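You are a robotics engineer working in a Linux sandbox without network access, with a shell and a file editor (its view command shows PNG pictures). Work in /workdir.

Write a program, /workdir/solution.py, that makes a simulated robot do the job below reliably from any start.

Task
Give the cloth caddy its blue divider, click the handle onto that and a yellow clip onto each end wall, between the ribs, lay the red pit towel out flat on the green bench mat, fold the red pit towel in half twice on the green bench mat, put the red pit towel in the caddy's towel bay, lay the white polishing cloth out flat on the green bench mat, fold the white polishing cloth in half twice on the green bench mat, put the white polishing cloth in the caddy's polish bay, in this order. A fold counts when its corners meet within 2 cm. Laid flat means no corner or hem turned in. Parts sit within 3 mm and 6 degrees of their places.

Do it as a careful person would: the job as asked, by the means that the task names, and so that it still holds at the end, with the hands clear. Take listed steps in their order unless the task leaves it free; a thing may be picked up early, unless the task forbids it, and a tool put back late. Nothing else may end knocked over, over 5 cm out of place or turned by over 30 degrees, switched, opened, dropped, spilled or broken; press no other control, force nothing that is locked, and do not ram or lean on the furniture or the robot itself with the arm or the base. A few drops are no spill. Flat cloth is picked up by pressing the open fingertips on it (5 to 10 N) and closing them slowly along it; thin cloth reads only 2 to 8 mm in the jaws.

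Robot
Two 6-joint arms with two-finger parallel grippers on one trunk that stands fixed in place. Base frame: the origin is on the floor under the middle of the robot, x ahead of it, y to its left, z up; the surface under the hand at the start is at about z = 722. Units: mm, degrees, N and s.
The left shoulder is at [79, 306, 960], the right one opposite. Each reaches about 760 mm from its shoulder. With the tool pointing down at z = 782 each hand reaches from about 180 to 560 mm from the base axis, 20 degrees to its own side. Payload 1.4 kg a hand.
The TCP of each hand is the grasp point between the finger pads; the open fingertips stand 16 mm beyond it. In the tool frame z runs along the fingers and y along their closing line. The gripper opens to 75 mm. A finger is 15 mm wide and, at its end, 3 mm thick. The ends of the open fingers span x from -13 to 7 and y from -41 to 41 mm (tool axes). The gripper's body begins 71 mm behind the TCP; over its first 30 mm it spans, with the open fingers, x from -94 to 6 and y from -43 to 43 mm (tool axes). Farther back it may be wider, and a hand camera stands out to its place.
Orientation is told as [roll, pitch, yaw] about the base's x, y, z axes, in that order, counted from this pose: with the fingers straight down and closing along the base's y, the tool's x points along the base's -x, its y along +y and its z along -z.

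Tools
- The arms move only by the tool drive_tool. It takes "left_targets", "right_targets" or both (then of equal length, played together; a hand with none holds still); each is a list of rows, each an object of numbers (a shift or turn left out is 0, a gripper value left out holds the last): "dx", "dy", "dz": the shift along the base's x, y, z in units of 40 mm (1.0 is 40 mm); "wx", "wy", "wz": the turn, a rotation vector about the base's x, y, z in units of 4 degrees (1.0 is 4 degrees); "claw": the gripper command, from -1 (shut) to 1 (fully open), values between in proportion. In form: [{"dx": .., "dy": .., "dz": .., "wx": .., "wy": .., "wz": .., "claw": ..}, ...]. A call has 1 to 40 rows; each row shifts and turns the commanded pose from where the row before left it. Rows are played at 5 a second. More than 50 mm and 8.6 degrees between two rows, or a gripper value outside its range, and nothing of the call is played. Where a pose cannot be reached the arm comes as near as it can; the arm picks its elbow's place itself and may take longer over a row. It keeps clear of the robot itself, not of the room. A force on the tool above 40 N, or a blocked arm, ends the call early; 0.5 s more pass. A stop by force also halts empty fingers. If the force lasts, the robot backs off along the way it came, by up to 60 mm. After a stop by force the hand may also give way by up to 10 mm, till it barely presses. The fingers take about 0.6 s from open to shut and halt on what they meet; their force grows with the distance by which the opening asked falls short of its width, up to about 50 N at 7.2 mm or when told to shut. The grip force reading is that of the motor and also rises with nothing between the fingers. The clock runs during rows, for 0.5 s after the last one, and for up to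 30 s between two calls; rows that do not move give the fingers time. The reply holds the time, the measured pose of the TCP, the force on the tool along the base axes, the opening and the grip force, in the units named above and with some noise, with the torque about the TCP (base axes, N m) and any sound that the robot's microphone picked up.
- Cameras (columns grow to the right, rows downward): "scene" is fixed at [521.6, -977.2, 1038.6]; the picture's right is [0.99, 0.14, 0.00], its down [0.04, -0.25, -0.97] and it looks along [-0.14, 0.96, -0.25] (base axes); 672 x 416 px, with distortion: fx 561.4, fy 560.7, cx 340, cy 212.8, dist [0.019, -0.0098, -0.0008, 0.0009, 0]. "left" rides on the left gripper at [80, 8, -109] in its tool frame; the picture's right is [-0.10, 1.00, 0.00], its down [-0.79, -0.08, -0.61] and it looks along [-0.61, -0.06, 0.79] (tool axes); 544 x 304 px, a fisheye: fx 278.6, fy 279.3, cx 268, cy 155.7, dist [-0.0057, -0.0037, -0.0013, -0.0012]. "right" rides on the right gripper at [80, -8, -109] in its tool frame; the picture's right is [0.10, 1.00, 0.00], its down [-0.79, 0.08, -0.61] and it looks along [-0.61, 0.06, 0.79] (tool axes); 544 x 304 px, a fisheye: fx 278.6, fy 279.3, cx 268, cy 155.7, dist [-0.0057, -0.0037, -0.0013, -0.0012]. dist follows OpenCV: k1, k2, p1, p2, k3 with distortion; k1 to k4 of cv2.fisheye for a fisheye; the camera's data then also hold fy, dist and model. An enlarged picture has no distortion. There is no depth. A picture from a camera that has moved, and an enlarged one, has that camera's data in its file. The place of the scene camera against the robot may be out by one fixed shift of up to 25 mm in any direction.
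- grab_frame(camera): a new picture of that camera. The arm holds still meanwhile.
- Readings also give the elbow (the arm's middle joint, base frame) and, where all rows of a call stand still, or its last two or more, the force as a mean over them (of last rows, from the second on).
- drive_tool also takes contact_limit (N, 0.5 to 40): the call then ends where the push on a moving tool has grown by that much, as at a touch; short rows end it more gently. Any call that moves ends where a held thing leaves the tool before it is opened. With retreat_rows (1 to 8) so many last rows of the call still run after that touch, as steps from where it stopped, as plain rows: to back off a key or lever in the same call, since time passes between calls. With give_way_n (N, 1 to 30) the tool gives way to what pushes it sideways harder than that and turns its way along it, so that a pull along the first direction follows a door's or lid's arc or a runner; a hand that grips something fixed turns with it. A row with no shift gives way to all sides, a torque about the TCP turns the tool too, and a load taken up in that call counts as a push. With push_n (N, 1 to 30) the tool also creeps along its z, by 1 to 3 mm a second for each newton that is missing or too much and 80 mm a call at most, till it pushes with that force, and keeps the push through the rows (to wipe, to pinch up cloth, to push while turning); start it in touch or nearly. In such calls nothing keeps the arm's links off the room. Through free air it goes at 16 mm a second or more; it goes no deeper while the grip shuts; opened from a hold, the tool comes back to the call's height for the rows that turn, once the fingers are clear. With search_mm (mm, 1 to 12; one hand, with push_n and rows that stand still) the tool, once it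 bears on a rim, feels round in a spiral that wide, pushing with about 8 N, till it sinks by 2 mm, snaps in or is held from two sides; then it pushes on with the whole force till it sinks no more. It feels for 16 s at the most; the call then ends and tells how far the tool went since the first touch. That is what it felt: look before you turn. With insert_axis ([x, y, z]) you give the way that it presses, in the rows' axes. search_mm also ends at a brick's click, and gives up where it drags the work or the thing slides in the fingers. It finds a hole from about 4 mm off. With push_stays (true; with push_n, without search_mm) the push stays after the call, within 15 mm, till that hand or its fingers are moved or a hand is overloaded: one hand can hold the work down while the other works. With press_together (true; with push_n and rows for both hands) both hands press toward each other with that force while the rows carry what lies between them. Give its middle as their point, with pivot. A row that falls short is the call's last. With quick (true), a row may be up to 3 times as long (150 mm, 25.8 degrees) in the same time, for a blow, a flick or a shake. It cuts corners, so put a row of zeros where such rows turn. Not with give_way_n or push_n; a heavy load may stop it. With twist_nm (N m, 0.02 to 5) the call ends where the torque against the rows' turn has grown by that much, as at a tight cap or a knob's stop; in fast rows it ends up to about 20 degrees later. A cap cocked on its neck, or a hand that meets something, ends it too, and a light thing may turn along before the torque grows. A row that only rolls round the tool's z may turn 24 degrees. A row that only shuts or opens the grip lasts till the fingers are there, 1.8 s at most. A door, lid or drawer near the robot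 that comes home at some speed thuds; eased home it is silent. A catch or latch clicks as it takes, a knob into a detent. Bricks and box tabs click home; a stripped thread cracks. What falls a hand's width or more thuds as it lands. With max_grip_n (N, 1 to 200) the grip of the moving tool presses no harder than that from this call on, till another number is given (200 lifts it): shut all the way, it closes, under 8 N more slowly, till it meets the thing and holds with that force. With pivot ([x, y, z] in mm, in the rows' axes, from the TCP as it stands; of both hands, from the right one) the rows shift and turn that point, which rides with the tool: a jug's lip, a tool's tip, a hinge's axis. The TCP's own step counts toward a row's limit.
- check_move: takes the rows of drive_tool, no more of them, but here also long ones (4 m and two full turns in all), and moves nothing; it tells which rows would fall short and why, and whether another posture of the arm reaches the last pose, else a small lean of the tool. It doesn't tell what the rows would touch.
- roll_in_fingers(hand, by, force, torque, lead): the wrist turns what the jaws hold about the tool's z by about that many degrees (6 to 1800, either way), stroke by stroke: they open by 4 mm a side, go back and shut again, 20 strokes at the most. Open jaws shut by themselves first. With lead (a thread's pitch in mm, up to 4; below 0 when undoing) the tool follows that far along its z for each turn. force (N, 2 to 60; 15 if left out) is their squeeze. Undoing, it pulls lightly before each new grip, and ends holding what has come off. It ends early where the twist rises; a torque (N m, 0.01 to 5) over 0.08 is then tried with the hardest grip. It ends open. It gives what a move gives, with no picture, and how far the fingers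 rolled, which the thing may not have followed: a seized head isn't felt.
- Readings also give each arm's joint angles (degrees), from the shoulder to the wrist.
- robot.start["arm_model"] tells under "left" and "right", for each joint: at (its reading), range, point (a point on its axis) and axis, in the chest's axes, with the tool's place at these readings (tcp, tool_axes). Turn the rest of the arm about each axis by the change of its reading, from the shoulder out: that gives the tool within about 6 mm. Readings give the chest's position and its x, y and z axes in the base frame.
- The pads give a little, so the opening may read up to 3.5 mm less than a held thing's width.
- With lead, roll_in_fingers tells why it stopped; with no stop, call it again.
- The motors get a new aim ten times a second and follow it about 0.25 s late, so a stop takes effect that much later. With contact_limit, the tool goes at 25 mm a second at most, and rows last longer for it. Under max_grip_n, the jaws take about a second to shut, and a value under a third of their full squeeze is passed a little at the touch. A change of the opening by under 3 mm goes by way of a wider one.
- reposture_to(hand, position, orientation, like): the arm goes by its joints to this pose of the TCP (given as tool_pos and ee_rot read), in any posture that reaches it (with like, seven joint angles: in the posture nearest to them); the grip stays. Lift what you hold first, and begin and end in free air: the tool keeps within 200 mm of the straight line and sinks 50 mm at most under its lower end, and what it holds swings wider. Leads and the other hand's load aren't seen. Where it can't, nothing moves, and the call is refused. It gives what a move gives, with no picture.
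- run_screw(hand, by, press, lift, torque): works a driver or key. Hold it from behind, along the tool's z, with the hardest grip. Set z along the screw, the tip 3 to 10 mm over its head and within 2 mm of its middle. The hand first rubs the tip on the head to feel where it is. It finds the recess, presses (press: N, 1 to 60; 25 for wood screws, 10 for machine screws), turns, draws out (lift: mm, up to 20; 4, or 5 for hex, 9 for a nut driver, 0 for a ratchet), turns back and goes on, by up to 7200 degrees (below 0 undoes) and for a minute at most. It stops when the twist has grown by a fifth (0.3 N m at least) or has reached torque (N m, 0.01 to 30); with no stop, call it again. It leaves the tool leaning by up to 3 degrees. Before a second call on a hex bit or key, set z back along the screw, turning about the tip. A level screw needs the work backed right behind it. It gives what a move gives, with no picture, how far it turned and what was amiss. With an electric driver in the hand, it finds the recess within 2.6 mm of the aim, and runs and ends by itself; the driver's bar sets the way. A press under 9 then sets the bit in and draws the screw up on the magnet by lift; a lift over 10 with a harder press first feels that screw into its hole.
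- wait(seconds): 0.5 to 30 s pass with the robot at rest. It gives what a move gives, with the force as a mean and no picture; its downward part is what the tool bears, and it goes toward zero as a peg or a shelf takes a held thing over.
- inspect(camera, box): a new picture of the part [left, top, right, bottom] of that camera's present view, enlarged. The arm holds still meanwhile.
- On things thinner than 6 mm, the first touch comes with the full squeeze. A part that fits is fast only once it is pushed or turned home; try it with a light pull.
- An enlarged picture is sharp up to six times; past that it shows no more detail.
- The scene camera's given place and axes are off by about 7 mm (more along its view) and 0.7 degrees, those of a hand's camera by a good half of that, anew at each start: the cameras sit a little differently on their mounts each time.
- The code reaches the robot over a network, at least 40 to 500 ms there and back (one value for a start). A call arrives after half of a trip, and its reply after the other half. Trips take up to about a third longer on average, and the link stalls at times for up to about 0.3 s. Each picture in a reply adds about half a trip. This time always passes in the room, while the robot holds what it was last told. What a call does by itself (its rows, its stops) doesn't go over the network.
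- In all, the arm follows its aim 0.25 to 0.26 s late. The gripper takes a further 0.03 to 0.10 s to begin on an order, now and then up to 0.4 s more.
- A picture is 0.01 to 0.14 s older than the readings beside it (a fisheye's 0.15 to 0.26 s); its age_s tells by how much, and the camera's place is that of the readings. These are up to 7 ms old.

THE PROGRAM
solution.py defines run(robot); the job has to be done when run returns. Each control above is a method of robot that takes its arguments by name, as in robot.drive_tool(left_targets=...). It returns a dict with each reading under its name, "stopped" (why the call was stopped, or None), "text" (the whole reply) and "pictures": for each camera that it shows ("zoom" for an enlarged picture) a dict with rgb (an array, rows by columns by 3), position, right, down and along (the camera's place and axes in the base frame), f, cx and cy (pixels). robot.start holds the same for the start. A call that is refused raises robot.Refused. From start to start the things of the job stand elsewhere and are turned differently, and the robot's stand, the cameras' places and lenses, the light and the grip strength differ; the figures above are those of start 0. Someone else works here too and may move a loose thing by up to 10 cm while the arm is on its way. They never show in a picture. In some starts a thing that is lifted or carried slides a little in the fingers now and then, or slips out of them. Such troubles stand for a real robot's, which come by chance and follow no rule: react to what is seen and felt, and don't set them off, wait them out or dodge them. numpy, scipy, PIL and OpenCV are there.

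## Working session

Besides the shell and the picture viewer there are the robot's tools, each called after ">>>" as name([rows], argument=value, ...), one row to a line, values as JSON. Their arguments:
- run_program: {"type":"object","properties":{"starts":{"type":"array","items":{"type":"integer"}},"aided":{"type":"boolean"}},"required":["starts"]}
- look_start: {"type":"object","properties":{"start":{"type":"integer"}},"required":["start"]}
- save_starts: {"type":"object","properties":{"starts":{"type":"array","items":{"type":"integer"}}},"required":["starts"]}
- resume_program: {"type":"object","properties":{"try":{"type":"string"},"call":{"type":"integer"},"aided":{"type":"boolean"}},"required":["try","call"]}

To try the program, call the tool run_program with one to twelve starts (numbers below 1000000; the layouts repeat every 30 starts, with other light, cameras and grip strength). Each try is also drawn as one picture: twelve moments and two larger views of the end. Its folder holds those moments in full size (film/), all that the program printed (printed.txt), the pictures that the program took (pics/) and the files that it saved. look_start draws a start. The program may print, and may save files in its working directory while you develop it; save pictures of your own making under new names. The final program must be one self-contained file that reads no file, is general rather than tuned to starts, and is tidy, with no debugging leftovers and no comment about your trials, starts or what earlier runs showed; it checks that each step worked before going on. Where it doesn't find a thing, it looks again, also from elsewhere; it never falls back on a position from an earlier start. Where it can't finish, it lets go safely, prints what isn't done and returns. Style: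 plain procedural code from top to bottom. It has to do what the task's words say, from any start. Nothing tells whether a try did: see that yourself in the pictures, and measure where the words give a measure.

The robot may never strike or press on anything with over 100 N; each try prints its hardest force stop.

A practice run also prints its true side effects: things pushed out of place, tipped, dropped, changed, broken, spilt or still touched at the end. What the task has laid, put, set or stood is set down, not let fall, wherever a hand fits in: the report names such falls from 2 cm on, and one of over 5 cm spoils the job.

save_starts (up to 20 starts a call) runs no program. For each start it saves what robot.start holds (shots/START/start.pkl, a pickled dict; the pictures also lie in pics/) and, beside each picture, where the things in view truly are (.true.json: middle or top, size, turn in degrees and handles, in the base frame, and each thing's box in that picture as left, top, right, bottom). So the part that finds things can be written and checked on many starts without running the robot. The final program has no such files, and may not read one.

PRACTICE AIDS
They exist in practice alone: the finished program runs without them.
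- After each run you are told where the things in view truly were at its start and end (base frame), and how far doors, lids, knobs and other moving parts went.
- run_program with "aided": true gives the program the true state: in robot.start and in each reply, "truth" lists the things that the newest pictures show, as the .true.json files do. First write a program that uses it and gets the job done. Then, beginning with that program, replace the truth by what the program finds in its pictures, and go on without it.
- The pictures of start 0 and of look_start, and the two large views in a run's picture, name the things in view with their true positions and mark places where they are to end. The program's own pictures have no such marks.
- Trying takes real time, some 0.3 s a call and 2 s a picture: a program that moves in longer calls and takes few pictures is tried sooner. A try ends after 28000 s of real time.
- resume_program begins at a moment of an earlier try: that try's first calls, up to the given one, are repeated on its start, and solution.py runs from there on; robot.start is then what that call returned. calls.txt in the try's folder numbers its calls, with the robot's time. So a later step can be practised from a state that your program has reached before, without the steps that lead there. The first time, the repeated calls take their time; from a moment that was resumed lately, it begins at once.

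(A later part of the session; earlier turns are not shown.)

```bash
cd /workdir; cat src/b_vision.py; cat src/y_begin.py
```

```text
# ---------------------------------------------------------------- pictures

WIDE, AHEAD, BELOW, FINGERS = [60, 0, 484, 200], [90, 0, 454, 200], [90, 0, 454, 60], [170, 60, 370, 260]
MAT_TOP, FLOOR, RIM = TABLE + 2, TABLE + 4, TABLE + 44
MAT, CADDY, LABEL = np.array([320.0, 330.0, 2.0]), np.array([358.0, 178.0, 43.6]), np.array([42.0, 120.0, 0.0])


def finger_points(gap, side, margin=0.0):
    """Points on one finger, in the tool frame."""
    points = []
    for z in np.r_[16 + margin, 12:-36:-4, -45, -57, -66]:
        thickness = np.interp(-z, [-16, 13, 57], [3, 6, 24])
        for x in np.linspace(7 + margin, -6 - margin - (16 - z), 6):
            points += [[x, side * (gap / 2 + y), z] for y in (-margin, thickness / 2, thickness + margin)]
    return np.array(points)


def box_corners(size, centre=(0, 0, 0)):
    return np.array([[x, y, z] for x in (-0.5, 0.5) for y in (-0.5, 0.5) for z in (-0.5, 0.5)]) * size + centre


def project(view, points):
    seen = local(view['camera'], points)
    return seen[..., :2] / np.maximum(seen[..., 2:], 1) * view['f'] + view['centre']


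def cover(view, points):
    """The pixels that a convex body covers."""
    mask = np.zeros(view['rgb'].shape[:2], np.uint8)
    cv2.fillConvexPoly(mask, cv2.convexHull(np.clip(project(view, points), -9999, 9999).round().astype(np.int32)), 1)
    return mask > 0


def camera_mount(hand, errors):
    return S['mount'][hand][0] + errors[6:9], turn(errors[9:12]) @ S['mount'][hand][1]


def camera_pose(view, errors):
    return compose(true_pose(view['hand'], view['read'], errors), camera_mount(view['hand'], errors))


def picture_pose(picture):
    u, _, v = np.linalg.svd(np.column_stack([picture['right'], picture['down'], picture['along']]))
    return np.array(picture['position'], float), u @ v


def look(hand, box=AHEAD):
    """Takes an undistorted picture with a hand's camera."""
    if S['queue'][hand]:
        pause(hand, 1)
    play()
    picture = S['robot'].inspect(camera=hand, box=box)['pictures']['zoom']
    view = {'hand': hand, 'rgb': np.asarray(picture['rgb'], np.float32), 'f': picture['f'],
            'centre': np.array([picture['cx'], picture['cy']]) - 0.4,
            'read': compose(picture_pose(picture), invert(S['mount'][hand]))}
    view['camera'] = camera_pose(view, errors_of(hand))
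    view['tool'] = true_pose(hand, view['read'], errors_of(hand))
    view['hidden'] = cover(view, place(view['tool'], box_corners([100, 130, 40], [-42, 0, -82])))
    for side in (-1, 1):
        view['hidden'] |= cover(view, place(view['tool'], finger_points(opening(hand), side, 1.2)))
    return view


def blanked(view, boxes):
    """A copy of a view in which what some boxes cover counts as hidden."""
    hidden = view['hidden'].copy()
    for pose, size in boxes:
        corners = place(pose, box_corners(size + 3))
        if local(view['camera'], corners)[:, 2].min() > 10:
            hidden |= cover(view, corners)
    return dict(view, hidden=hidden)


def paler(hue, among):
    """Above zero where a hue is much weaker than in the pixels that show it clearly."""
    clear = hue[among & (hue > 0.26)]
    return (np.median(clear) if len(clear) > 500 else 0.45) - 0.2 - hue


def tint(view, name):
    """A picture that is above zero on things of one colour, with NaN where the hand is in the way."""
    red, green, blue = view['rgb'].transpose(2, 0, 1)
    light = (red + green + blue) / 3 + 10
    around = cv2.blur(light, (61, 61))
    value = {'green': lambda: np.minimum(green - red - 0.15 * light, green - blue) / around,
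             'not green': lambda: np.minimum(0.2 - (green - red) / light, 0.2),
             'grey': lambda: 1.5 * (0.12 * light - green + blue) / around,
             'dark': lambda: 0.6 - 0.8 * light / around,
             'black': lambda: np.log(60 / light),
             'wood': lambda: np.minimum(red - green, green - blue - 0.18 * light) / around,
             'yellow': lambda: np.minimum(np.minimum(green - 0.4 * red - 0.6 * blue - 0.27 * light, 2 * red - 1.7 * green) / light, 0.2),
             'blue': lambda: np.minimum(np.minimum(green - red - 0.4 * light, 2 * blue - 1.9 * green) / light, 0.25),
             'red': lambda: (red - 1.5 * green + 0.5 * blue - 0.3 * light) / around,
             'white': lambda: np.min([paler((green - red) / light, green > blue), paler((red - blue) / light, green > 0.7 * red), light / 70 - 1], 0)}[name]()
    value[view['hidden']] = np.nan
    return value


def sample(image, pixels):
    pixels = pixels.astype(np.float32)
    return cv2.remap(image, pixels[..., 0], pixels[..., 1], cv2.INTER_LINEAR, borderValue=(np.nan,) * 3)


def ground(centre, radius, step):
    """A level square grid of points; rows run along y and columns along x."""
    x, y = np.meshgrid(*[np.arange(-radius, radius + step / 2, step)] * 2)
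    return np.dstack([x, y, 0 * x]) + centre


def find_rectangle(evidence, grid, size, border):
    """The pose of the rectangle that best holds positive evidence with negative evidence around it, and its score."""
    step = grid[0, 1, 0] - grid[0, 0, 0]
    patch = ground(np.zeros(3), step * int((length(size[:2]) / 2 + border) / step + 1), step)
    evidence = np.nan_to_num(evidence).astype(np.float32)
    best = None, -1.0
    for angle in np.arange(-90, 90, 3 if size[0] > 100 else 6):
        beyond = (np.abs(patch @ yaw(angle))[..., :2] - size[:2] / 2).max(axis=2)
        inside, ring = beyond < 0, (beyond >= 0) & (beyond < border)
        score = cv2.filter2D(evidence, -1, np.float32(0.6 * inside / inside.sum() - 0.4 * ring / ring.sum()), borderType=cv2.BORDER_CONSTANT)
        _, top, _, (column, row) = cv2.minMaxLoc(score)
        if top > best[1]:
            best = (grid[row, column], yaw(angle)), top
    return best


def box_edges(size, centre, margin, spacing, top_only=False):
    """Points along a box's edges: for each its place and the normals of the two faces that meet there."""
    axes, edges = np.eye(3), []
    for along, first, second in ((1, 0, 2), (0, 1, 2)) + (() if top_only else ((2, 0, 1),)):
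        half = size[along] / 2 - margin
        for one in (-axes[first], axes[first]):
            for other in ((UP,) if top_only else (-axes[second], axes[second])):
                for offset in np.linspace(-half, half, int(2 * half / spacing) + 1):
                    edges.append([centre + (one + other) * size / 2 + offset * axes[along], one, other])
    return np.array(edges)


def placed_edges(pose, edges):
    edges = edges @ pose[1].T
    edges[:, 0] += pose[0]
    return edges


def find_edges(view, image, edges, span, outermost=False):
    """Looks across each edge for the steepest outward fall of the image. Gives which were found, where, and the normals."""
    pixels = project(view, edges[:, 0])
    normals = unit(project(view, edges[:, 0] + np.cross(edges[:, 1], edges[:, 2])) - pixels)[:, ::-1] * [1, -1]
    normals *= np.sign(((project(view, edges[:, 0] + edges[:, 1]) - pixels) * normals).sum(1))[:, None]
    offsets = np.arange(-span - 2, span + 2.1, 0.5)
    profile = sample(image, pixels[:, None] + normals[:, None] * offsets[:, None])
    fall = np.nan_to_num(profile[:, :-4] - profile[:, 4:])
    border = np.nancumsum(np.clip(10 * profile, -0.5, 1), axis=1).argmax(1)
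    if outermost:
        fall[np.abs(offsets[2:-2] - offsets[border, None]) > 4] = 0
    peak, each = fall[:, 1:-1].argmax(1) + 1, np.arange(len(edges))
    before, top, after = fall[each, peak - 1], fall[each, peak], fall[each, peak + 1]
    offset = offsets[peak + 2] + 0.25 * (before - after) / np.minimum(before - 2 * top + after, -1e-9)
    found = (top > 0.17) & (before > 0) & (after > 0) & (top >= before) & (top >= after)
    return found, pixels + normals * offset[:, None], normals


def misfit(view, points, pixels, normals):
    """How far points project from pixels along the normals, and the gradient of that by the points' places."""
    seen = local(view['camera'], points)
    slope = np.c_[normals, -(normals * seen[:, :2]).sum(1) / seen[:, 2]] * view['f'] / seen[:, 2:]
    return ((project(view, points) - pixels) * normals).sum(1), slope @ view['camera'][1].T


def by_motion(points, gradient, pivot):
    """The gradient by a shift and a turn of all points about a pivot."""
    return np.c_[gradient, np.radians(np.cross(points - pivot, gradient))]


def weights(residual, scale):
    return 0.2 / (1 + (residual / scale) ** 2) ** 2 / scale ** 2


def narrowing(span):
    return [(width, 0.45 * width - 0.75) for width in (45, 32, 20, 12, 7, 4, 3) if width <= span]


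# ---------------------------------------------------------------- the mat, the caddy and the arms' errors

def frame(name, calibration=None):
    """The pose of the mat's or the caddy's middle, at floor level."""
    x, y, angle = (S['calibration'] if calibration is None else calibration)[SLOT[name]]
    return np.array([x, y, 0.0]), yaw(angle)


def set_frame(name, pose):
    slot = SLOT[name]
    S['calibration'][slot] = pose[0][0], pose[0][1], bearing(pose[1][:, 0])
    S['covariance'][slot, :] = S['covariance'][:, slot] = 0
    S['covariance'][slot, slot] = np.diag([400.0, 400.0, 25.0])


def fitted_parts():
    """The boxes (pose, size) of what has been put on or into the caddy."""
    return [(compose(frame('caddy'), pose), size) for pose, size in S['fitted']]


def loosen(name, distance):
    """Allows for the mat or the caddy having moved by about a distance."""
    S['covariance'][SLOT[name], SLOT[name]] += np.diag([distance, distance, distance / 3]) ** 2


LANDMARKS = [('mat', 'green', box_edges(MAT, (TABLE + 1) * UP, 15, 6, True)),
             ('caddy', 'grey', box_edges(CADDY, (TABLE + CADDY[2] / 2) * UP, 12, 6, True)),
             ('caddy', 'dark', np.vstack([box_edges(LABEL, np.array([x, 0, FLOOR + 0.6]), 3, 3, True) for x in (-69, 109)]))]


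def sight_crossing(view, points, z):
    """Where the lines of sight to the points pass a height."""
    sight = view['camera'][0] - points
    return points + sight * (z - points[..., 2:]) / sight[..., 2:]


def over_caddy(view, points, z, margin):
    return (np.abs(local(frame('caddy'), sight_crossing(view, points, z))[..., :2]) < CADDY[:2] / 2 + margin).all(-1)


def in_sight(view, colour, edges):
    if colour == 'green':
        return ~(over_caddy(view, edges[:, 0], RIM, 6) | over_caddy(view, edges[:, 0], RIM - 20, 6))
    if colour == 'grey':
        return ((view['camera'][0] - edges[:, 0]) * edges[:, 1]).sum(1) < -10
    return over_caddy(view, edges[:, 0], RIM, -9)


def motion_between(first, second):
    return np.r_[second[0] - first[0], turn_vector(second[1] @ first[1].T)]


def view_spread(view):
    """The covariance of the camera's shift and turn that the play in the joints leaves open."""
    hand = view['hand']
    cameras = [compose(forward(hand, inverse(hand, view['read']) + step), S['mount'][hand]) for step in np.eye(7, 6, -1) * RATTLE]
    motions = np.array([motion_between(cameras[0], camera) for camera in cameras[1:]])
    return motions.T @ motions + np.diag([0.3] * 3 + [0.08] * 3) ** 2


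def locate(view, span=12, names=('caddy', 'mat'), least=0.5):
    """Fits the calibration to the edges of the mat, the caddy and its labels.

    Tells whether at least a share of the first named one's edges fit; if not, nothing is changed."""
    slot, count = SLOT[view['hand']], len(S['calibration'])
    prior = np.r_[S['calibration'], np.zeros(6)]  # the last six: what this one view is off by besides
    certainty = np.linalg.inv(block_diag(S['covariance'], view_spread(view)))
    camera = camera_pose(view, prior[slot])
    moves = np.c_[np.zeros((6, count)), np.eye(6)]
    for index, step in enumerate(np.eye(21) * 0.01):
        moves[:, slot.start + index] = motion_between(camera, camera_pose(view, prior[slot] + step)) / 0.01
    held = [(compose(view['tool'], invert(carry['grip'])), carry['size']) for hand, carry in S['held'].items() if hand == view['hand']]
    free = blanked(view, fitted_parts() + held)
    landmarks = [(name, colour, edges, tint(free, colour)) for name, colour, edges in LANDMARKS if name in names]
    state, first_guess = prior.copy(), camera
    view['camera'] = camera
    for width, scale in narrowing(span):
        matches, shown = [], dict.fromkeys(names, 8)
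        for name, colour, edges, image in landmarks:
            placed = placed_edges(frame(name, state), edges)
            visible = in_sight(view, colour, placed) & np.isfinite(sample(image, project(view, placed[:, :1]))[:, 0])
            found, pixels, normals = find_edges(view, image, placed, width, colour == 'dark' and width > 4)
            found &= visible
            matches.append((name, edges[found, 0], pixels[found], normals[found]))
            shown[name] += visible.sum()
        for _ in range(3):
            normal, pull, fitting = certainty.copy(), certainty @ (state - prior), dict.fromkeys(names, 8)
            for name, points, pixels, normals in matches:
                points = place(frame(name, state), points)
                residual, gradient = misfit(view, points, pixels, normals)
                jacobian = -by_motion(points, gradient, view['camera'][0]) @ moves
                jacobian[:, SLOT[name]] = by_motion(points, gradient, frame(name, state)[0])[:, [0, 1, 5]]
                weighted = jacobian.T * weights(residual, scale)
                normal, pull = normal + weighted @ jacobian, pull + weighted @ residual
                fitting[name] += (np.abs(residual) < 1.2).sum()
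            state -= np.linalg.solve(normal, pull)
            camera = camera_pose(view, state[slot])
            view['camera'] = camera[0] + state[-6:-3], turn(state[-3:]) @ camera[1]
    fits = fitting[names[0]] >= least * shown[names[0]]
    note('locate', {name: fitting[name] / shown[name] for name in names}, (state - prior)[42:48])
    if fits:
        S['calibration'], S['covariance'] = state[:count], np.linalg.inv(normal)[:count, :count]
    else:
        view['camera'] = first_guess
    view['tool'] = compose(view['camera'], invert(camera_mount(view['hand'], errors_of(view['hand']))))
    return fits


def fingertip_pixel(view, near):
    """The topmost point of the dark finger that reaches up to about a pixel, or None."""
    left, top = np.maximum(near.astype(int) - 70, 0)
    window = cv2.GaussianBlur(view['rgb'], (0, 0), 0.8)[top:top + 170, left:left + 140]
    vividness = window.max(2) - window.min(2) + 0.2 * window[..., 1]
    _, labels, stats, _ = cv2.connectedComponentsWithStats(np.uint8(vividness < np.percentile(vividness, [2, 65]).mean()))
    if len(stats) < 2:
        return None
    rows, columns = np.nonzero(labels == 1 + stats[1:, cv2.CC_STAT_AREA].argmax())
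    return np.array([left + columns[rows < rows.min() + 4].mean(), top + rows.min() - 0.5]) if rows.min() > 1 else None


def measure_fingertips(hand):
    """Fixes the camera's place on the hand from where the open fingertips show against the mat."""
    for x, y, height in ((-40, 50, 230), (-70, 90, 200), (0, 60, 200)):
        travel(hand, sight_pose(hand, place(frame('mat'), [x, y, MAT_TOP]), height, slant=0.58), 75)
        view, slot = look(hand, FINGERS), SLOT[hand]
        ends = [[6.6, side * (opening(hand) / 2 + 0.8), 15.7] for side in (-1, 1)]
        shown = np.array([project(dict(view, camera=camera_mount(hand, errors_of(hand) + step)), ends) for step in np.eye(22, 21, -1) * 0.01])
        seen = [fingertip_pixel(view, pixel) for pixel in shown[0]]
        if any(pixel is None for pixel in seen):
            continue
        surprise, jacobian = (seen - shown[0]).ravel(), np.zeros((4, len(S['calibration'])))
        jacobian[:, slot] = (shown[1:] - shown[0]).reshape(21, 4).T / 0.01
        weight = np.linalg.inv(jacobian @ S['covariance'] @ jacobian.T + np.eye(4) * 0.5)
        note('fingertips', surprise, surprise @ weight @ surprise)
        if surprise @ weight @ surprise < 40:
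            gain = S['covariance'] @ jacobian.T @ weight
            S['calibration'], S['covariance'] = S['calibration'] + gain @ surprise, S['covariance'] - gain @ jacobian @ S['covariance']
            return
    raise RuntimeError(f'the {hand} fingertips do not show against the mat')


def find_landmark(name, views):
    """Finds the mat or the caddy in views from high above the bench."""
    size, colour = (MAT, 'green') if name == 'mat' else (CADDY, 'grey')
    grid = ground(np.array([480, 0, TABLE + size[2]]), 520, 5)
    evidence = sum(np.nan_to_num(np.sign(sample(tint(view, colour), project(view, grid)))) for view in views)
    wood = np.any([sample(tint(view, 'wood'), project(view, grid)) > 0 for view in views], axis=0)
    bench = np.zeros(wood.shape, np.uint8)
    if wood.any():
        cv2.fillConvexPoly(bench, cv2.convexHull(cv2.findNonZero(np.uint8(wood))), 1)
    pose, score = find_rectangle(np.sign(evidence) * bench, grid, size, 20)
    if score > 0.5:
        set_frame(name, (pose[0], yaw(wrap(bearing(pose[1][:, 0]), 90 if name == 'mat' else 180))))
    return score > 0.5


def park(hand):
    travel(hand, reach(hand, np.array([270.0, 330.0, 930.0] if hand == 'left' else [245.0, -430.0, 950.0])))


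def change_to(hand):
    """Takes the other hand out of this one's way."""
    park('left' if hand == 'right' else 'right')
    play()


def sight_pose(hand, point, height, spin=0, least_tilt=0, slant=0.2):
    """A pose whose camera, at a height over a point, sees it at a slant to the fingers' direction (the tips are at 0.58)."""
    poses = []
    for tilt in range(least_tilt, 62, 2):
        rotation = yaw(outward(hand, point)) @ turn([0, -tilt, 0]) @ yaw(spin) @ DOWN
        sight = rotation @ [-slant, 0, 1]
        poses.append((point + sight * height / min(sight[2], -0.3) - rotation @ S['mount'][hand][0], rotation))
        if reserve(hand, poses[-1]) > 4:
            return poses[-1]
    return max(poses, key=lambda pose: reserve(hand, pose))


def calibrate_on(hand, name, stances, refind):
    """Looks at the mat or the caddy in each stance (height, spin, tilt), until the model fits what the camera sees."""
    fitted = 0
    for stance in stances + [(340, 25, 0), (340, -25, 0)]:
        travel(hand, sight_pose(hand, at_height(frame(name)[0], TABLE), *stance))
        view = look(hand, WIDE)
        if refind and not fitted and not find_landmark(name, [view]):
            continue
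        if locate(view, 45, (name,), 0.6):
            fitted += 1
        if fitted == len(stances):
            return
    raise RuntimeError(f'the {name} does not show as expected')


def caddy_in_place(view):
    """Fits the caddy in a view. If it is not about where it was, finds it anew from above and says so."""
    loosen('caddy', 1)
    if locate(view, 12, least=0.7):
        return True
    loosen('caddy', 4)
    if locate(view, 32, least=0.55) or locate(view, 12, least=0.35):
        return True
    calibrate_on(view['hand'], 'caddy', [(340, 0, 0)], True)
    return False


def survey():
    """Finds the mat and the caddy, and calibrates both arms and cameras on them."""
    views = []
    for x, y, tilt in ((370, 170, 9), (330, 260, 3), (430, 120, 27)):
        plan_together({hand: reach(hand, np.array([x, y * SIDE[hand], 1030.0]), tilt) for hand in SIDE}, claw=75)
        views += [look(hand, WIDE) for hand in SIDE]
        if find_landmark('mat', views) and find_landmark('caddy', views):
            break
    else:
        raise RuntimeError('the mat and the caddy were not both found')
    park('left')
    measure_fingertips('right')
    calibrate_on('right', 'mat', [(340, 0, 0), (340, 70, 0), (340, -70, 0), (200, 0, 36)], True)
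    change_to('left')
    measure_fingertips('left')
    calibrate_on('left', 'mat', [(340, 0, 0)], False)
    calibrate_on('left', 'caddy', [(340, 0, 0), (340, -70, 0), (340, 70, 0), (190, 20, 40)], True)


def begin(robot):
    S.clear()
    S.update(robot=robot, reply=robot.start, command={}, goal={}, lead={}, trim={}, push={}, fitted=[], held={}, snaps=0,
             queue={hand: [] for hand in SIDE}, calibration=np.r_[ARM_GUESS, ARM_GUESS, np.zeros(6)],
             covariance=np.diag(np.r_[ARM_SPREAD, ARM_SPREAD, np.ones(6)] ** 2))
    S['claw'] = {hand: opening(hand) for hand in SIDE}
    S['mount'] = {hand: compose(invert(reading(hand)), picture_pose(robot.start['pictures'][hand])) for hand in SIDE}
    for hand in SIDE:
        forget_command(hand)
```

```bash
cd /workdir; sed -n 1,340p src/d_cloth.py
```

```text
# ---------------------------------------------------------------- seeing cloth

CELL = 1.5  # the size of a pixel in a cloth's map
EAST, NORTH = np.array([1.0, 0.0, 0.0]), np.array([0.0, 1.0, 0.0])
V = dict(span=36, margin=7, force=6, release='iron', back=0, stroke=10, shut=0)
TOWEL = {'name': 'red pit towel', 'colour': 'red', 'side': 260.0, 'layer': 6.0, 'bay': 'towel'}
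POLISHER = {'name': 'white polishing cloth', 'colour': 'white', 'side': 258.0, 'layer': 2.0, 'bay': 'polish'}


def on_mat(x, y, height=0.0):
    return place(frame('mat'), [x, y, MAT_TOP + height])


def work_spot():
    """The place on the mat for the middle of an open cloth, where both hands reach it best."""
    return on_mat(np.clip(418 - frame('mat')[0][0], -24, 24), 8)


def cloth_evidence(view, cloth, grid):
    """Above zero where the line of sight to a point of a grid meets the cloth."""
    evidence = sample(tint(view, cloth['colour']), project(view, grid))
    behind = sight_crossing(view, grid, TABLE)
    evidence[local(frame('mat'), behind)[..., 0] < -MAT[0] / 2 - 28] = -1
    evidence[over_caddy(view, grid, RIM, 9) | over_caddy(view, grid, TABLE, 7)] = -1
    if cloth['colour'] == 'white':
        evidence[sample(np.float32(cover(view, place(S['holder'][0], box_corners(S['holder'][1])))), project(view, grid)) > 0] = -1
    return evidence


def map_cloth(view, cloth, centre):
    """The cloth as a view shows it from above: its outline, its area and each point's depth inside it. None if it isn't there."""
    grid = ground(centre, 330, CELL)
    evidence = cloth_evidence(view, cloth, grid)
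    wood = np.uint8((sample(tint(view, 'wood'), project(view, grid)) > 0) | (sample(tint(view, 'green'), project(view, grid)) > 0))
    wood = cv2.morphologyEx(wood, cv2.MORPH_OPEN, np.ones((7, 7)))
    if not wood.any():
        return None
    bench = cv2.fillConvexPoly(np.zeros_like(wood), cv2.convexHull(cv2.findNonZero(wood)), 1)
    mask = cv2.morphologyEx(np.uint8(evidence > 0) * bench, cv2.MORPH_OPEN, cv2.getStructuringElement(cv2.MORPH_CROSS, (3, 3)))
    contours = cv2.findContours(cv2.morphologyEx(mask, cv2.MORPH_CLOSE, np.ones((5, 5))), cv2.RETR_EXTERNAL, cv2.CHAIN_APPROX_NONE)[0]
    contour = max(contours, key=cv2.contourArea, default=None)
    if contour is None or cv2.contourArea(contour) * CELL ** 2 < 0.1 * cloth['side'] ** 2:
        return None
    mask = cv2.drawContours(np.zeros_like(mask), [contour], 0, 1, -1)
    outline = grid[contour[::-1, 0, 1], contour[::-1, 0, 0]]
    outline = (np.roll(outline, 1, 0) + 2 * outline + np.roll(outline, -1, 0)) / 4
    run = np.r_[0, np.cumsum(length(np.diff(outline, axis=0)))]
    outline = np.column_stack([np.interp(np.arange(run[-1]), run, axis) for axis in outline.T])
    unseen = cv2.dilate(np.uint8(np.isnan(evidence)), np.ones((5, 5)))
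    light = cv2.GaussianBlur(np.log(np.nan_to_num(sample(view['rgb'].sum(2), project(view, grid))) + 10), (0, 0), 0.7)
    return {'grid': grid, 'depth': cv2.distanceTransform(mask, cv2.DIST_L2, 5) * CELL, 'outline': outline, 'view': view,
            'creases': cv2.morphologyEx(light, cv2.MORPH_BLACKHAT, np.ones((7, 7))),
            'middle': grid[mask > 0].mean(0), 'open': mask.sum() * (CELL / cloth['side']) ** 2, 'whole': (unseen & mask).sum() < 12}


def depth_at(shape, points):
    cells = np.clip(((points - shape['grid'][0, 0])[..., :2] / CELL).round().astype(int), 0, len(shape['grid']) - 1)
    return shape['depth'][cells[..., 1], cells[..., 0]]


def see_cloth(cloth, near, layers=1):
    """Maps the cloth from above with the right camera, searching the bench for it if need be."""
    for centre in [near, on_mat(70, -250), on_mat(0, 0), on_mat(230, -120), on_mat(-60, -280)]:
        shape = None
        for height in (435 - 45 * layers, 420, 460):
            park('left')
            travel('right', sight_pose('right', centre, height, slant=0.13), 75)
            stagger()
            view = look('right', BELOW)
            loosen('mat', 0.5)
            locate(view, 7, ('mat',), 0.4)
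            shape = map_cloth(view, cloth, at_height(centre, MAT_TOP + 1 + layers * cloth['layer'] / 2))
            if not shape or shape['whole'] and length((shape['middle'] - centre) * FLAT) < 110:
                break
            centre = at_height(shape['middle'], MAT_TOP)
        if shape:
            note_shape(cloth, shape)
            return shape
    raise RuntimeError(f"the {cloth['name']} was not found")


def bends(outline, reach):
    """By how much the outline turns at each point, judged over a length to either side."""
    before, after = outline - np.roll(outline, reach, 0), np.roll(outline, -reach, 0) - outline
    return wrap(bearing(after.T) - bearing(before.T))


def cloth_tips(shape):
    """The outline's points, each with how much it looks like one of the cloth's own corners, from 0 to 1."""
    outline = shape['outline']
    near, far = bends(outline, 8), bends(outline, 26)
    strength, found = near + far, []
    for index in np.argsort(-strength):
        if strength[index] < 65 or len(found) == 7:
            break
        if all(abs(wrap(index - tip['index'], len(outline))) > 24 for tip in found):
            creases = shape['creases'][(length(shape['grid'] - outline[index]) < 50) & (shape['depth'] > 5)]
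            roughness = np.sqrt(creases @ creases / (len(creases) + 1))
            odds = np.exp(0.063 * min(near[index], 85) - 0.02 * abs(far[index] - 90) - 5) / (roughness + 0.01) ** 0.65
            found.append({'index': index, 'point': outline[index], 'likeness': odds / (1 + odds),
                          'inward': unit(outline[index - 26] + outline[(index + 26) % len(outline)] - 2 * outline[index])})
    return found


def four_sides(shape, ahead=EAST):
    """The corners of the four-sided figure that best follows the outline, and how far the outline strays from it.

    Facing ahead, the corners run: far left, near left, near right, far right."""
    outline = shape['outline']
    corners = np.c_[cv2.boxPoints(cv2.minAreaRect(np.float32(outline[:, :2]))), [MAT_TOP] * 4]
    corners = corners[np.argsort(bearing((corners - corners.mean(0)).T))]
    corners = max((np.roll(corners, shift, 0) for shift in range(4)), key=lambda order: unit(order[0] - order[1]) @ ahead)
    for _ in range(3):
        ways = np.roll(corners, -1, 0) - corners
        across = np.cross(unit(ways)[:, None], outline - corners[:, None])[..., 2]
        along = ((outline - corners[:, None]) * ways[:, None]).sum(2) / length(ways)[:, None] ** 2
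        lines = []
        for side in range(4):
            points = outline[(np.abs(across).argmin(0) == side) & (np.abs(along[side] - 0.5) < 0.42), :2]
            if len(points) < 10:
                return corners, np.inf
            dx, dy, x, y = cv2.fitLine(np.float32(points), cv2.DIST_HUBER, 0, 0.01, 0.01)[:, 0]
            lines.append([dy, -dx, dx * y - dy * x])
        crossings = np.cross(np.roll(lines, 1, 0), lines).astype(float)
        if np.abs(crossings[:, 2]).min() < 0.5:
            return corners, np.inf
        corners = np.c_[crossings[:, :2] / crossings[:, 2:], [MAT_TOP] * 4]
    blunt = length((outline - corners[:, None]) * FLAT).min(1).max()
    return corners, max(np.abs(across).min(0).max(), 0.7 * blunt)


def outermost(shape, corners):
    """The points of the outline that reach farthest toward the corners of a four-sided figure."""
    outward = unit(corners - np.roll(corners, 1, 0)) + unit(corners - np.roll(corners, -1, 0))
    return shape['outline'][(shape['outline'] @ outward.T).argmax(0)]


def sides_of(corners):
    return length(np.roll(corners, -1, 0) - corners)


# ---------------------------------------------------------------- holding cloth

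def obstacles():
    return caddy_walls() + fitted_parts() + [S['holder']]


def strain(hand, pose, shape, boxes):
    """A cost that grows as a pose nears the arm's limits, the robot's trunk or a thing on the bench. Also gives the arm's balls."""
    balls, points = balls_at(hand, pose), place(pose, shape)
    room = clearance(points, boxes) if points[:, 2].min() < TABLE + 90 else 99
    return max(0, 3 - reserve(hand, pose)) ** 2 + max(0, 14 - trunk_room(balls)) ** 2 + 4 * max(0, 7 - room) ** 2, balls


def crowding(left, right):
    return (np.maximum(0, 26 - arms_apart(left, right)) ** 3).sum(axis=(-1, -2)) ** (2 / 3) / 3


def upper_hand(hand, gap):
    points = hand_points(hand, gap)
    return points[points[:, 2] < 2][::2]


def touches(hand, inner, outer):
    """The ways to set the open fingertips down on two points, each with its cost."""
    gap, found = length(outer - inner) - 3, []
    shape, boxes = upper_hand(hand, gap), obstacles()
    for side in (1, -1):
        across = side * unit(outer - inner)
        down = unit(across * across[2] - UP)
        for tilt in (0, 12, 22, 30, 36, 40, 44, 48, 52, -12, -24):
            rotation = turn(-tilt * across) @ np.column_stack([np.cross(across, down), across, down])
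            pose = (inner + outer) / 2 - rotation @ TIP, rotation
            if reserve(hand, pose) > -6:
                cost, balls = strain(hand, pose, shape, boxes)
                if cost < 90:
                    found.append({'hand': hand, 'inner': inner, 'outer': outer, 'side': side, 'pose': pose, 'gap': gap,
                                  'cost': cost / 20 + max(tilt, -2 * tilt) / 30, 'balls': balls + (inner - outer) * [0.6, 0.6, 0]})
    return found


def best_pair(lefts, rights):
    """The cheapest pinch for each hand such that the arms stay apart, and their cost."""
    if not lefts or not rights:
        return np.inf, None
    lefts, rights = (sorted(found, key=lambda pinch: pinch['cost'])[:70] for found in (lefts, rights))
    balls, costs = np.array([pinch['balls'] for pinch in rights]), np.array([pinch['cost'] for pinch in rights])
    gaps = np.array([arms_apart(pinch['balls'], balls).min(axis=(1, 2)) for pinch in lefts])
    costs = np.where(gaps > 12, (np.maximum(0, 45 - gaps) / 14) ** 2 + costs + [[pinch['cost']] for pinch in lefts], np.inf)
    left, right = np.unravel_index(costs.argmin(), costs.shape)
    return costs.min(), [lefts[left], rights[right]] if costs.min() < np.inf else None


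def roomy(ends, gap=24):
    """Poses with the fingertips at the given points, turned from the given rotations as far as makes room. Also gives the strain left."""
    poses = {hand: leaning(hand, *ends[hand]) for hand in ends}
    shapes, boxes = {hand: upper_hand(hand, max(gap, S['claw'][hand])) for hand in ends}, obstacles()
    states = {hand: strain(hand, poses[hand], shapes[hand], boxes) if hand in ends else (0, balls_at(hand, goal(hand))) for hand in SIDE}
    cost = states['left'][0] + states['right'][0] + crowding(states['left'][1], states['right'][1])
    for _ in range(30):
        best = cost - 2, None, None
        for hand in ends if cost > 4 else ():
            for axis in np.r_[np.eye(3), -np.eye(3)]:
                pose = pivoted(poses[hand], ends[hand][0], 4 * axis)
                trial = dict(states, **{hand: strain(hand, pose, shapes[hand], boxes)})
                total = trial['left'][0] + trial['right'][0] + crowding(trial['left'][1], trial['right'][1])
                if total < best[0]:
                    best = total, dict(poses, **{hand: pose}), trial
        if not best[1]:
            break
        cost, poses, states = best
    return poses, cost


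def carry_cloth(ends, step=35, claw=None, push=None):
    """Queues straight moves of the fingertips to points; each hand takes up the given rotation as nearly as it can."""
    last, _ = roomy(ends)
    count = max(rows_needed(hand, last[hand], step) for hand in ends)
    longest = max(len(queue) for queue in S['queue'].values())
    for hand in ends:
        pause(hand, longest - len(S['queue'][hand]))
    for rest in range(count, 0, -1):
        poses = last if rest == 1 else roomy({hand: (((rest - 1) * place(goal(hand), TIP) + ends[hand][0]) / rest,
                                                     pose_at(hand, ((rest - 1) * S['goal'][hand] + joints_for(hand, last[hand])) / rest)[1]) for hand in ends})[0]
        for hand, pose in poses.items():
            plan(hand, pose, None if claw is None else S['claw'][hand] + (claw - S['claw'][hand]) / rest, rows=1,
                 push=None if push is None else S['push'][hand] + (push - S['push'][hand]) / rest)


def shift_hands(hands, shift, step=35, **options):
    carry_cloth({hand: (place(goal(hand), TIP) + shift, goal(hand)[1]) for hand in hands}, step, **options)


def has_cloth(hand):
    return S['claw'][hand] + 0.5 < opening(hand) < 30


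def approach(pinches):
    """Brings the open hands over their pinches, and a hand that has none out of the way. Tells whether they got there."""
    poses = {pinch['hand']: pinch['pose'] for pinch in pinches}
    apart = {hand: pivoted(raised(pose, 105), arm_base(hand), 7 * SIDE[hand] * (len(poses) - 1) * UP) for hand, pose in poses.items()}
    ends = {hand: (place(pose, TIP), pose[1]) for hand, pose in apart.items()}
    above = roomy(ends)[0] if len(ends) == 2 else {hand: leaning(hand, *end) for hand, end in ends.items()}
    for pinch in pinches:
        travel(pinch['hand'], above[pinch['hand']], pinch['gap'])
    for hand in SIDE.keys() - poses.keys():
        park(hand)
    stagger()
    for height, step in ((66, 30), (26, 22), (12, 8)):
        carry_cloth({hand: (place(pose, TIP) + height * UP, pose[1]) for hand, pose in poses.items()}, step)
    plan_together({hand: raised(pose, 10) for hand, pose in poses.items()})
    return play()


def press_on(pinches, exact):
    """Queues setting the fingertips down on the cloth, from just over their places."""
    for pinch in pinches:
        hand, pose = pinch['hand'], pinch['pose']
        if exact:
            hover(hand, pose, 8)
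            line_up(hand, pose, tolerance=1.1)
        else:
            plan(hand, shifted(pose, 0.6 * (place(pose, TIP) - tips(hand)).clip(-6, 6) * FLAT), rows=2)
    for pinch in pinches:
        hand, level = pinch['hand'], place(pinch['pose'], TIP)[2]
        if exact:
            dip(hand, tips(hand)[2] - level, 2)
        plan(hand, raised(goal(hand), 0.6 * (MAT_TOP - level)), rows=2, push=-pinch.get('force', V['force']) * UP)


def pinch_up(pinches, exact=False):
    """Presses the open fingertips on the cloth, closes them along it and lifts a little. Tells whether every hand has cloth."""
    todo = pinches if approach(pinches) else []
    for again in (False, True) if todo else ():
        if again:
            todo = [dict(pinch, force=9, pose=shifted(pinch['pose'], 5 * pinch['inward'])) for pinch in todo]
            for pinch in todo:
                plan(pinch['hand'], claw=min(75, pinch['gap'] + 10), rows=2)
                plan(pinch['hand'], raised(pinch['pose'], 18), rows=2)
            play()
        press_on(todo, exact)
        for pinch in todo:
            hand = pinch['hand']
            plan(hand, shifted(goal(hand), pinch['shift'] * (pinch['inner'] - pinch['outer']) * FLAT / 2), V['shut'], rows=int(3 + todo[0]['gap'] / 8))
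            pause(hand, 2)
        if not play():
            plan_together({pinch['hand']: goal(pinch['hand']) for pinch in todo}, push=-5 * UP)
            pause(todo[0]['hand'], 3)
            play()
        note_pinch('shut', todo)
        for pinch in todo:
            relax(pinch['hand'])
            plan(pinch['hand'], raised(goal(pinch['hand']), 16), rows=2)
        play()
        note_pinch('lifted', todo)
        todo = [pinch for pinch in todo if not has_cloth(pinch['hand'])]
        if not todo:
            return True
    drop_cloth([pinch['hand'] for pinch in pinches])
    return False


def drop_cloth(hands, gap=26, away=np.zeros(3)):
    """Opens hands that hold cloth close over the bench, and lifts them away."""
    for hand in hands:
        plan(hand, claw=max(gap, opening(hand) + 14 * has_cloth(hand)), rows=2)
        pause(hand, 1)
    shift_hands(hands, away + 14 * UP, 12)
    shift_hands(hands, 50 * UP, 26)
    play()


def carried(hands):
    """Runs the queued carrying. If it is cut short, sets the cloth down over the mat and tells so."""
    if play():
        return True
    middle = np.mean([tips(hand) for hand in hands], 0)
    shift_hands(hands, at_height(work_spot() + [-50, 20, 0], max(middle[2], MAT_TOP + 200)) - middle, 25)
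    play()
    shift_hands(hands, (MAT_TOP + 50 - min(tips(hand)[2] for hand in hands)) * UP, 25)
    play()
    drop_cloth(hands, 40)
    return False


def upright(rotation):
    """The rotation with its lean taken out."""
    return turn(unit(np.cross(rotation[:, 2], -UP)) * np.degrees(np.arccos(np.clip(-rotation[2, 2], -1, 1)))) @ rotation


def lay(ends, way, drop, drag):
    """Lays cloth that hangs by a drop down along a way, so that the fingertips end as given (point, rotation)."""
    for back, height, step in ((drop + drag, drop + 30, 35), (drop + drag, drop + 16, 5), (drop + drag - 60, drop - 22, 22), (30, 42, 26), (0, 0, 16)):
        carry_cloth({hand: (at_height(point - way * back, max(MAT_TOP + height, point[2])), rotation) for hand, (point, rotation) in ends.items()}, step)
    return carried(list(ends))


def smooth_out(pinches, way, level, stroke):
    """Undoes pinches that have been brought just over their places: the fingers open along the cloth and stroke it flat."""
    hands, gap = [pinch['hand'] for pinch in pinches], min(75, max(pinch['gap'] for pinch in pinches) + 6)
```

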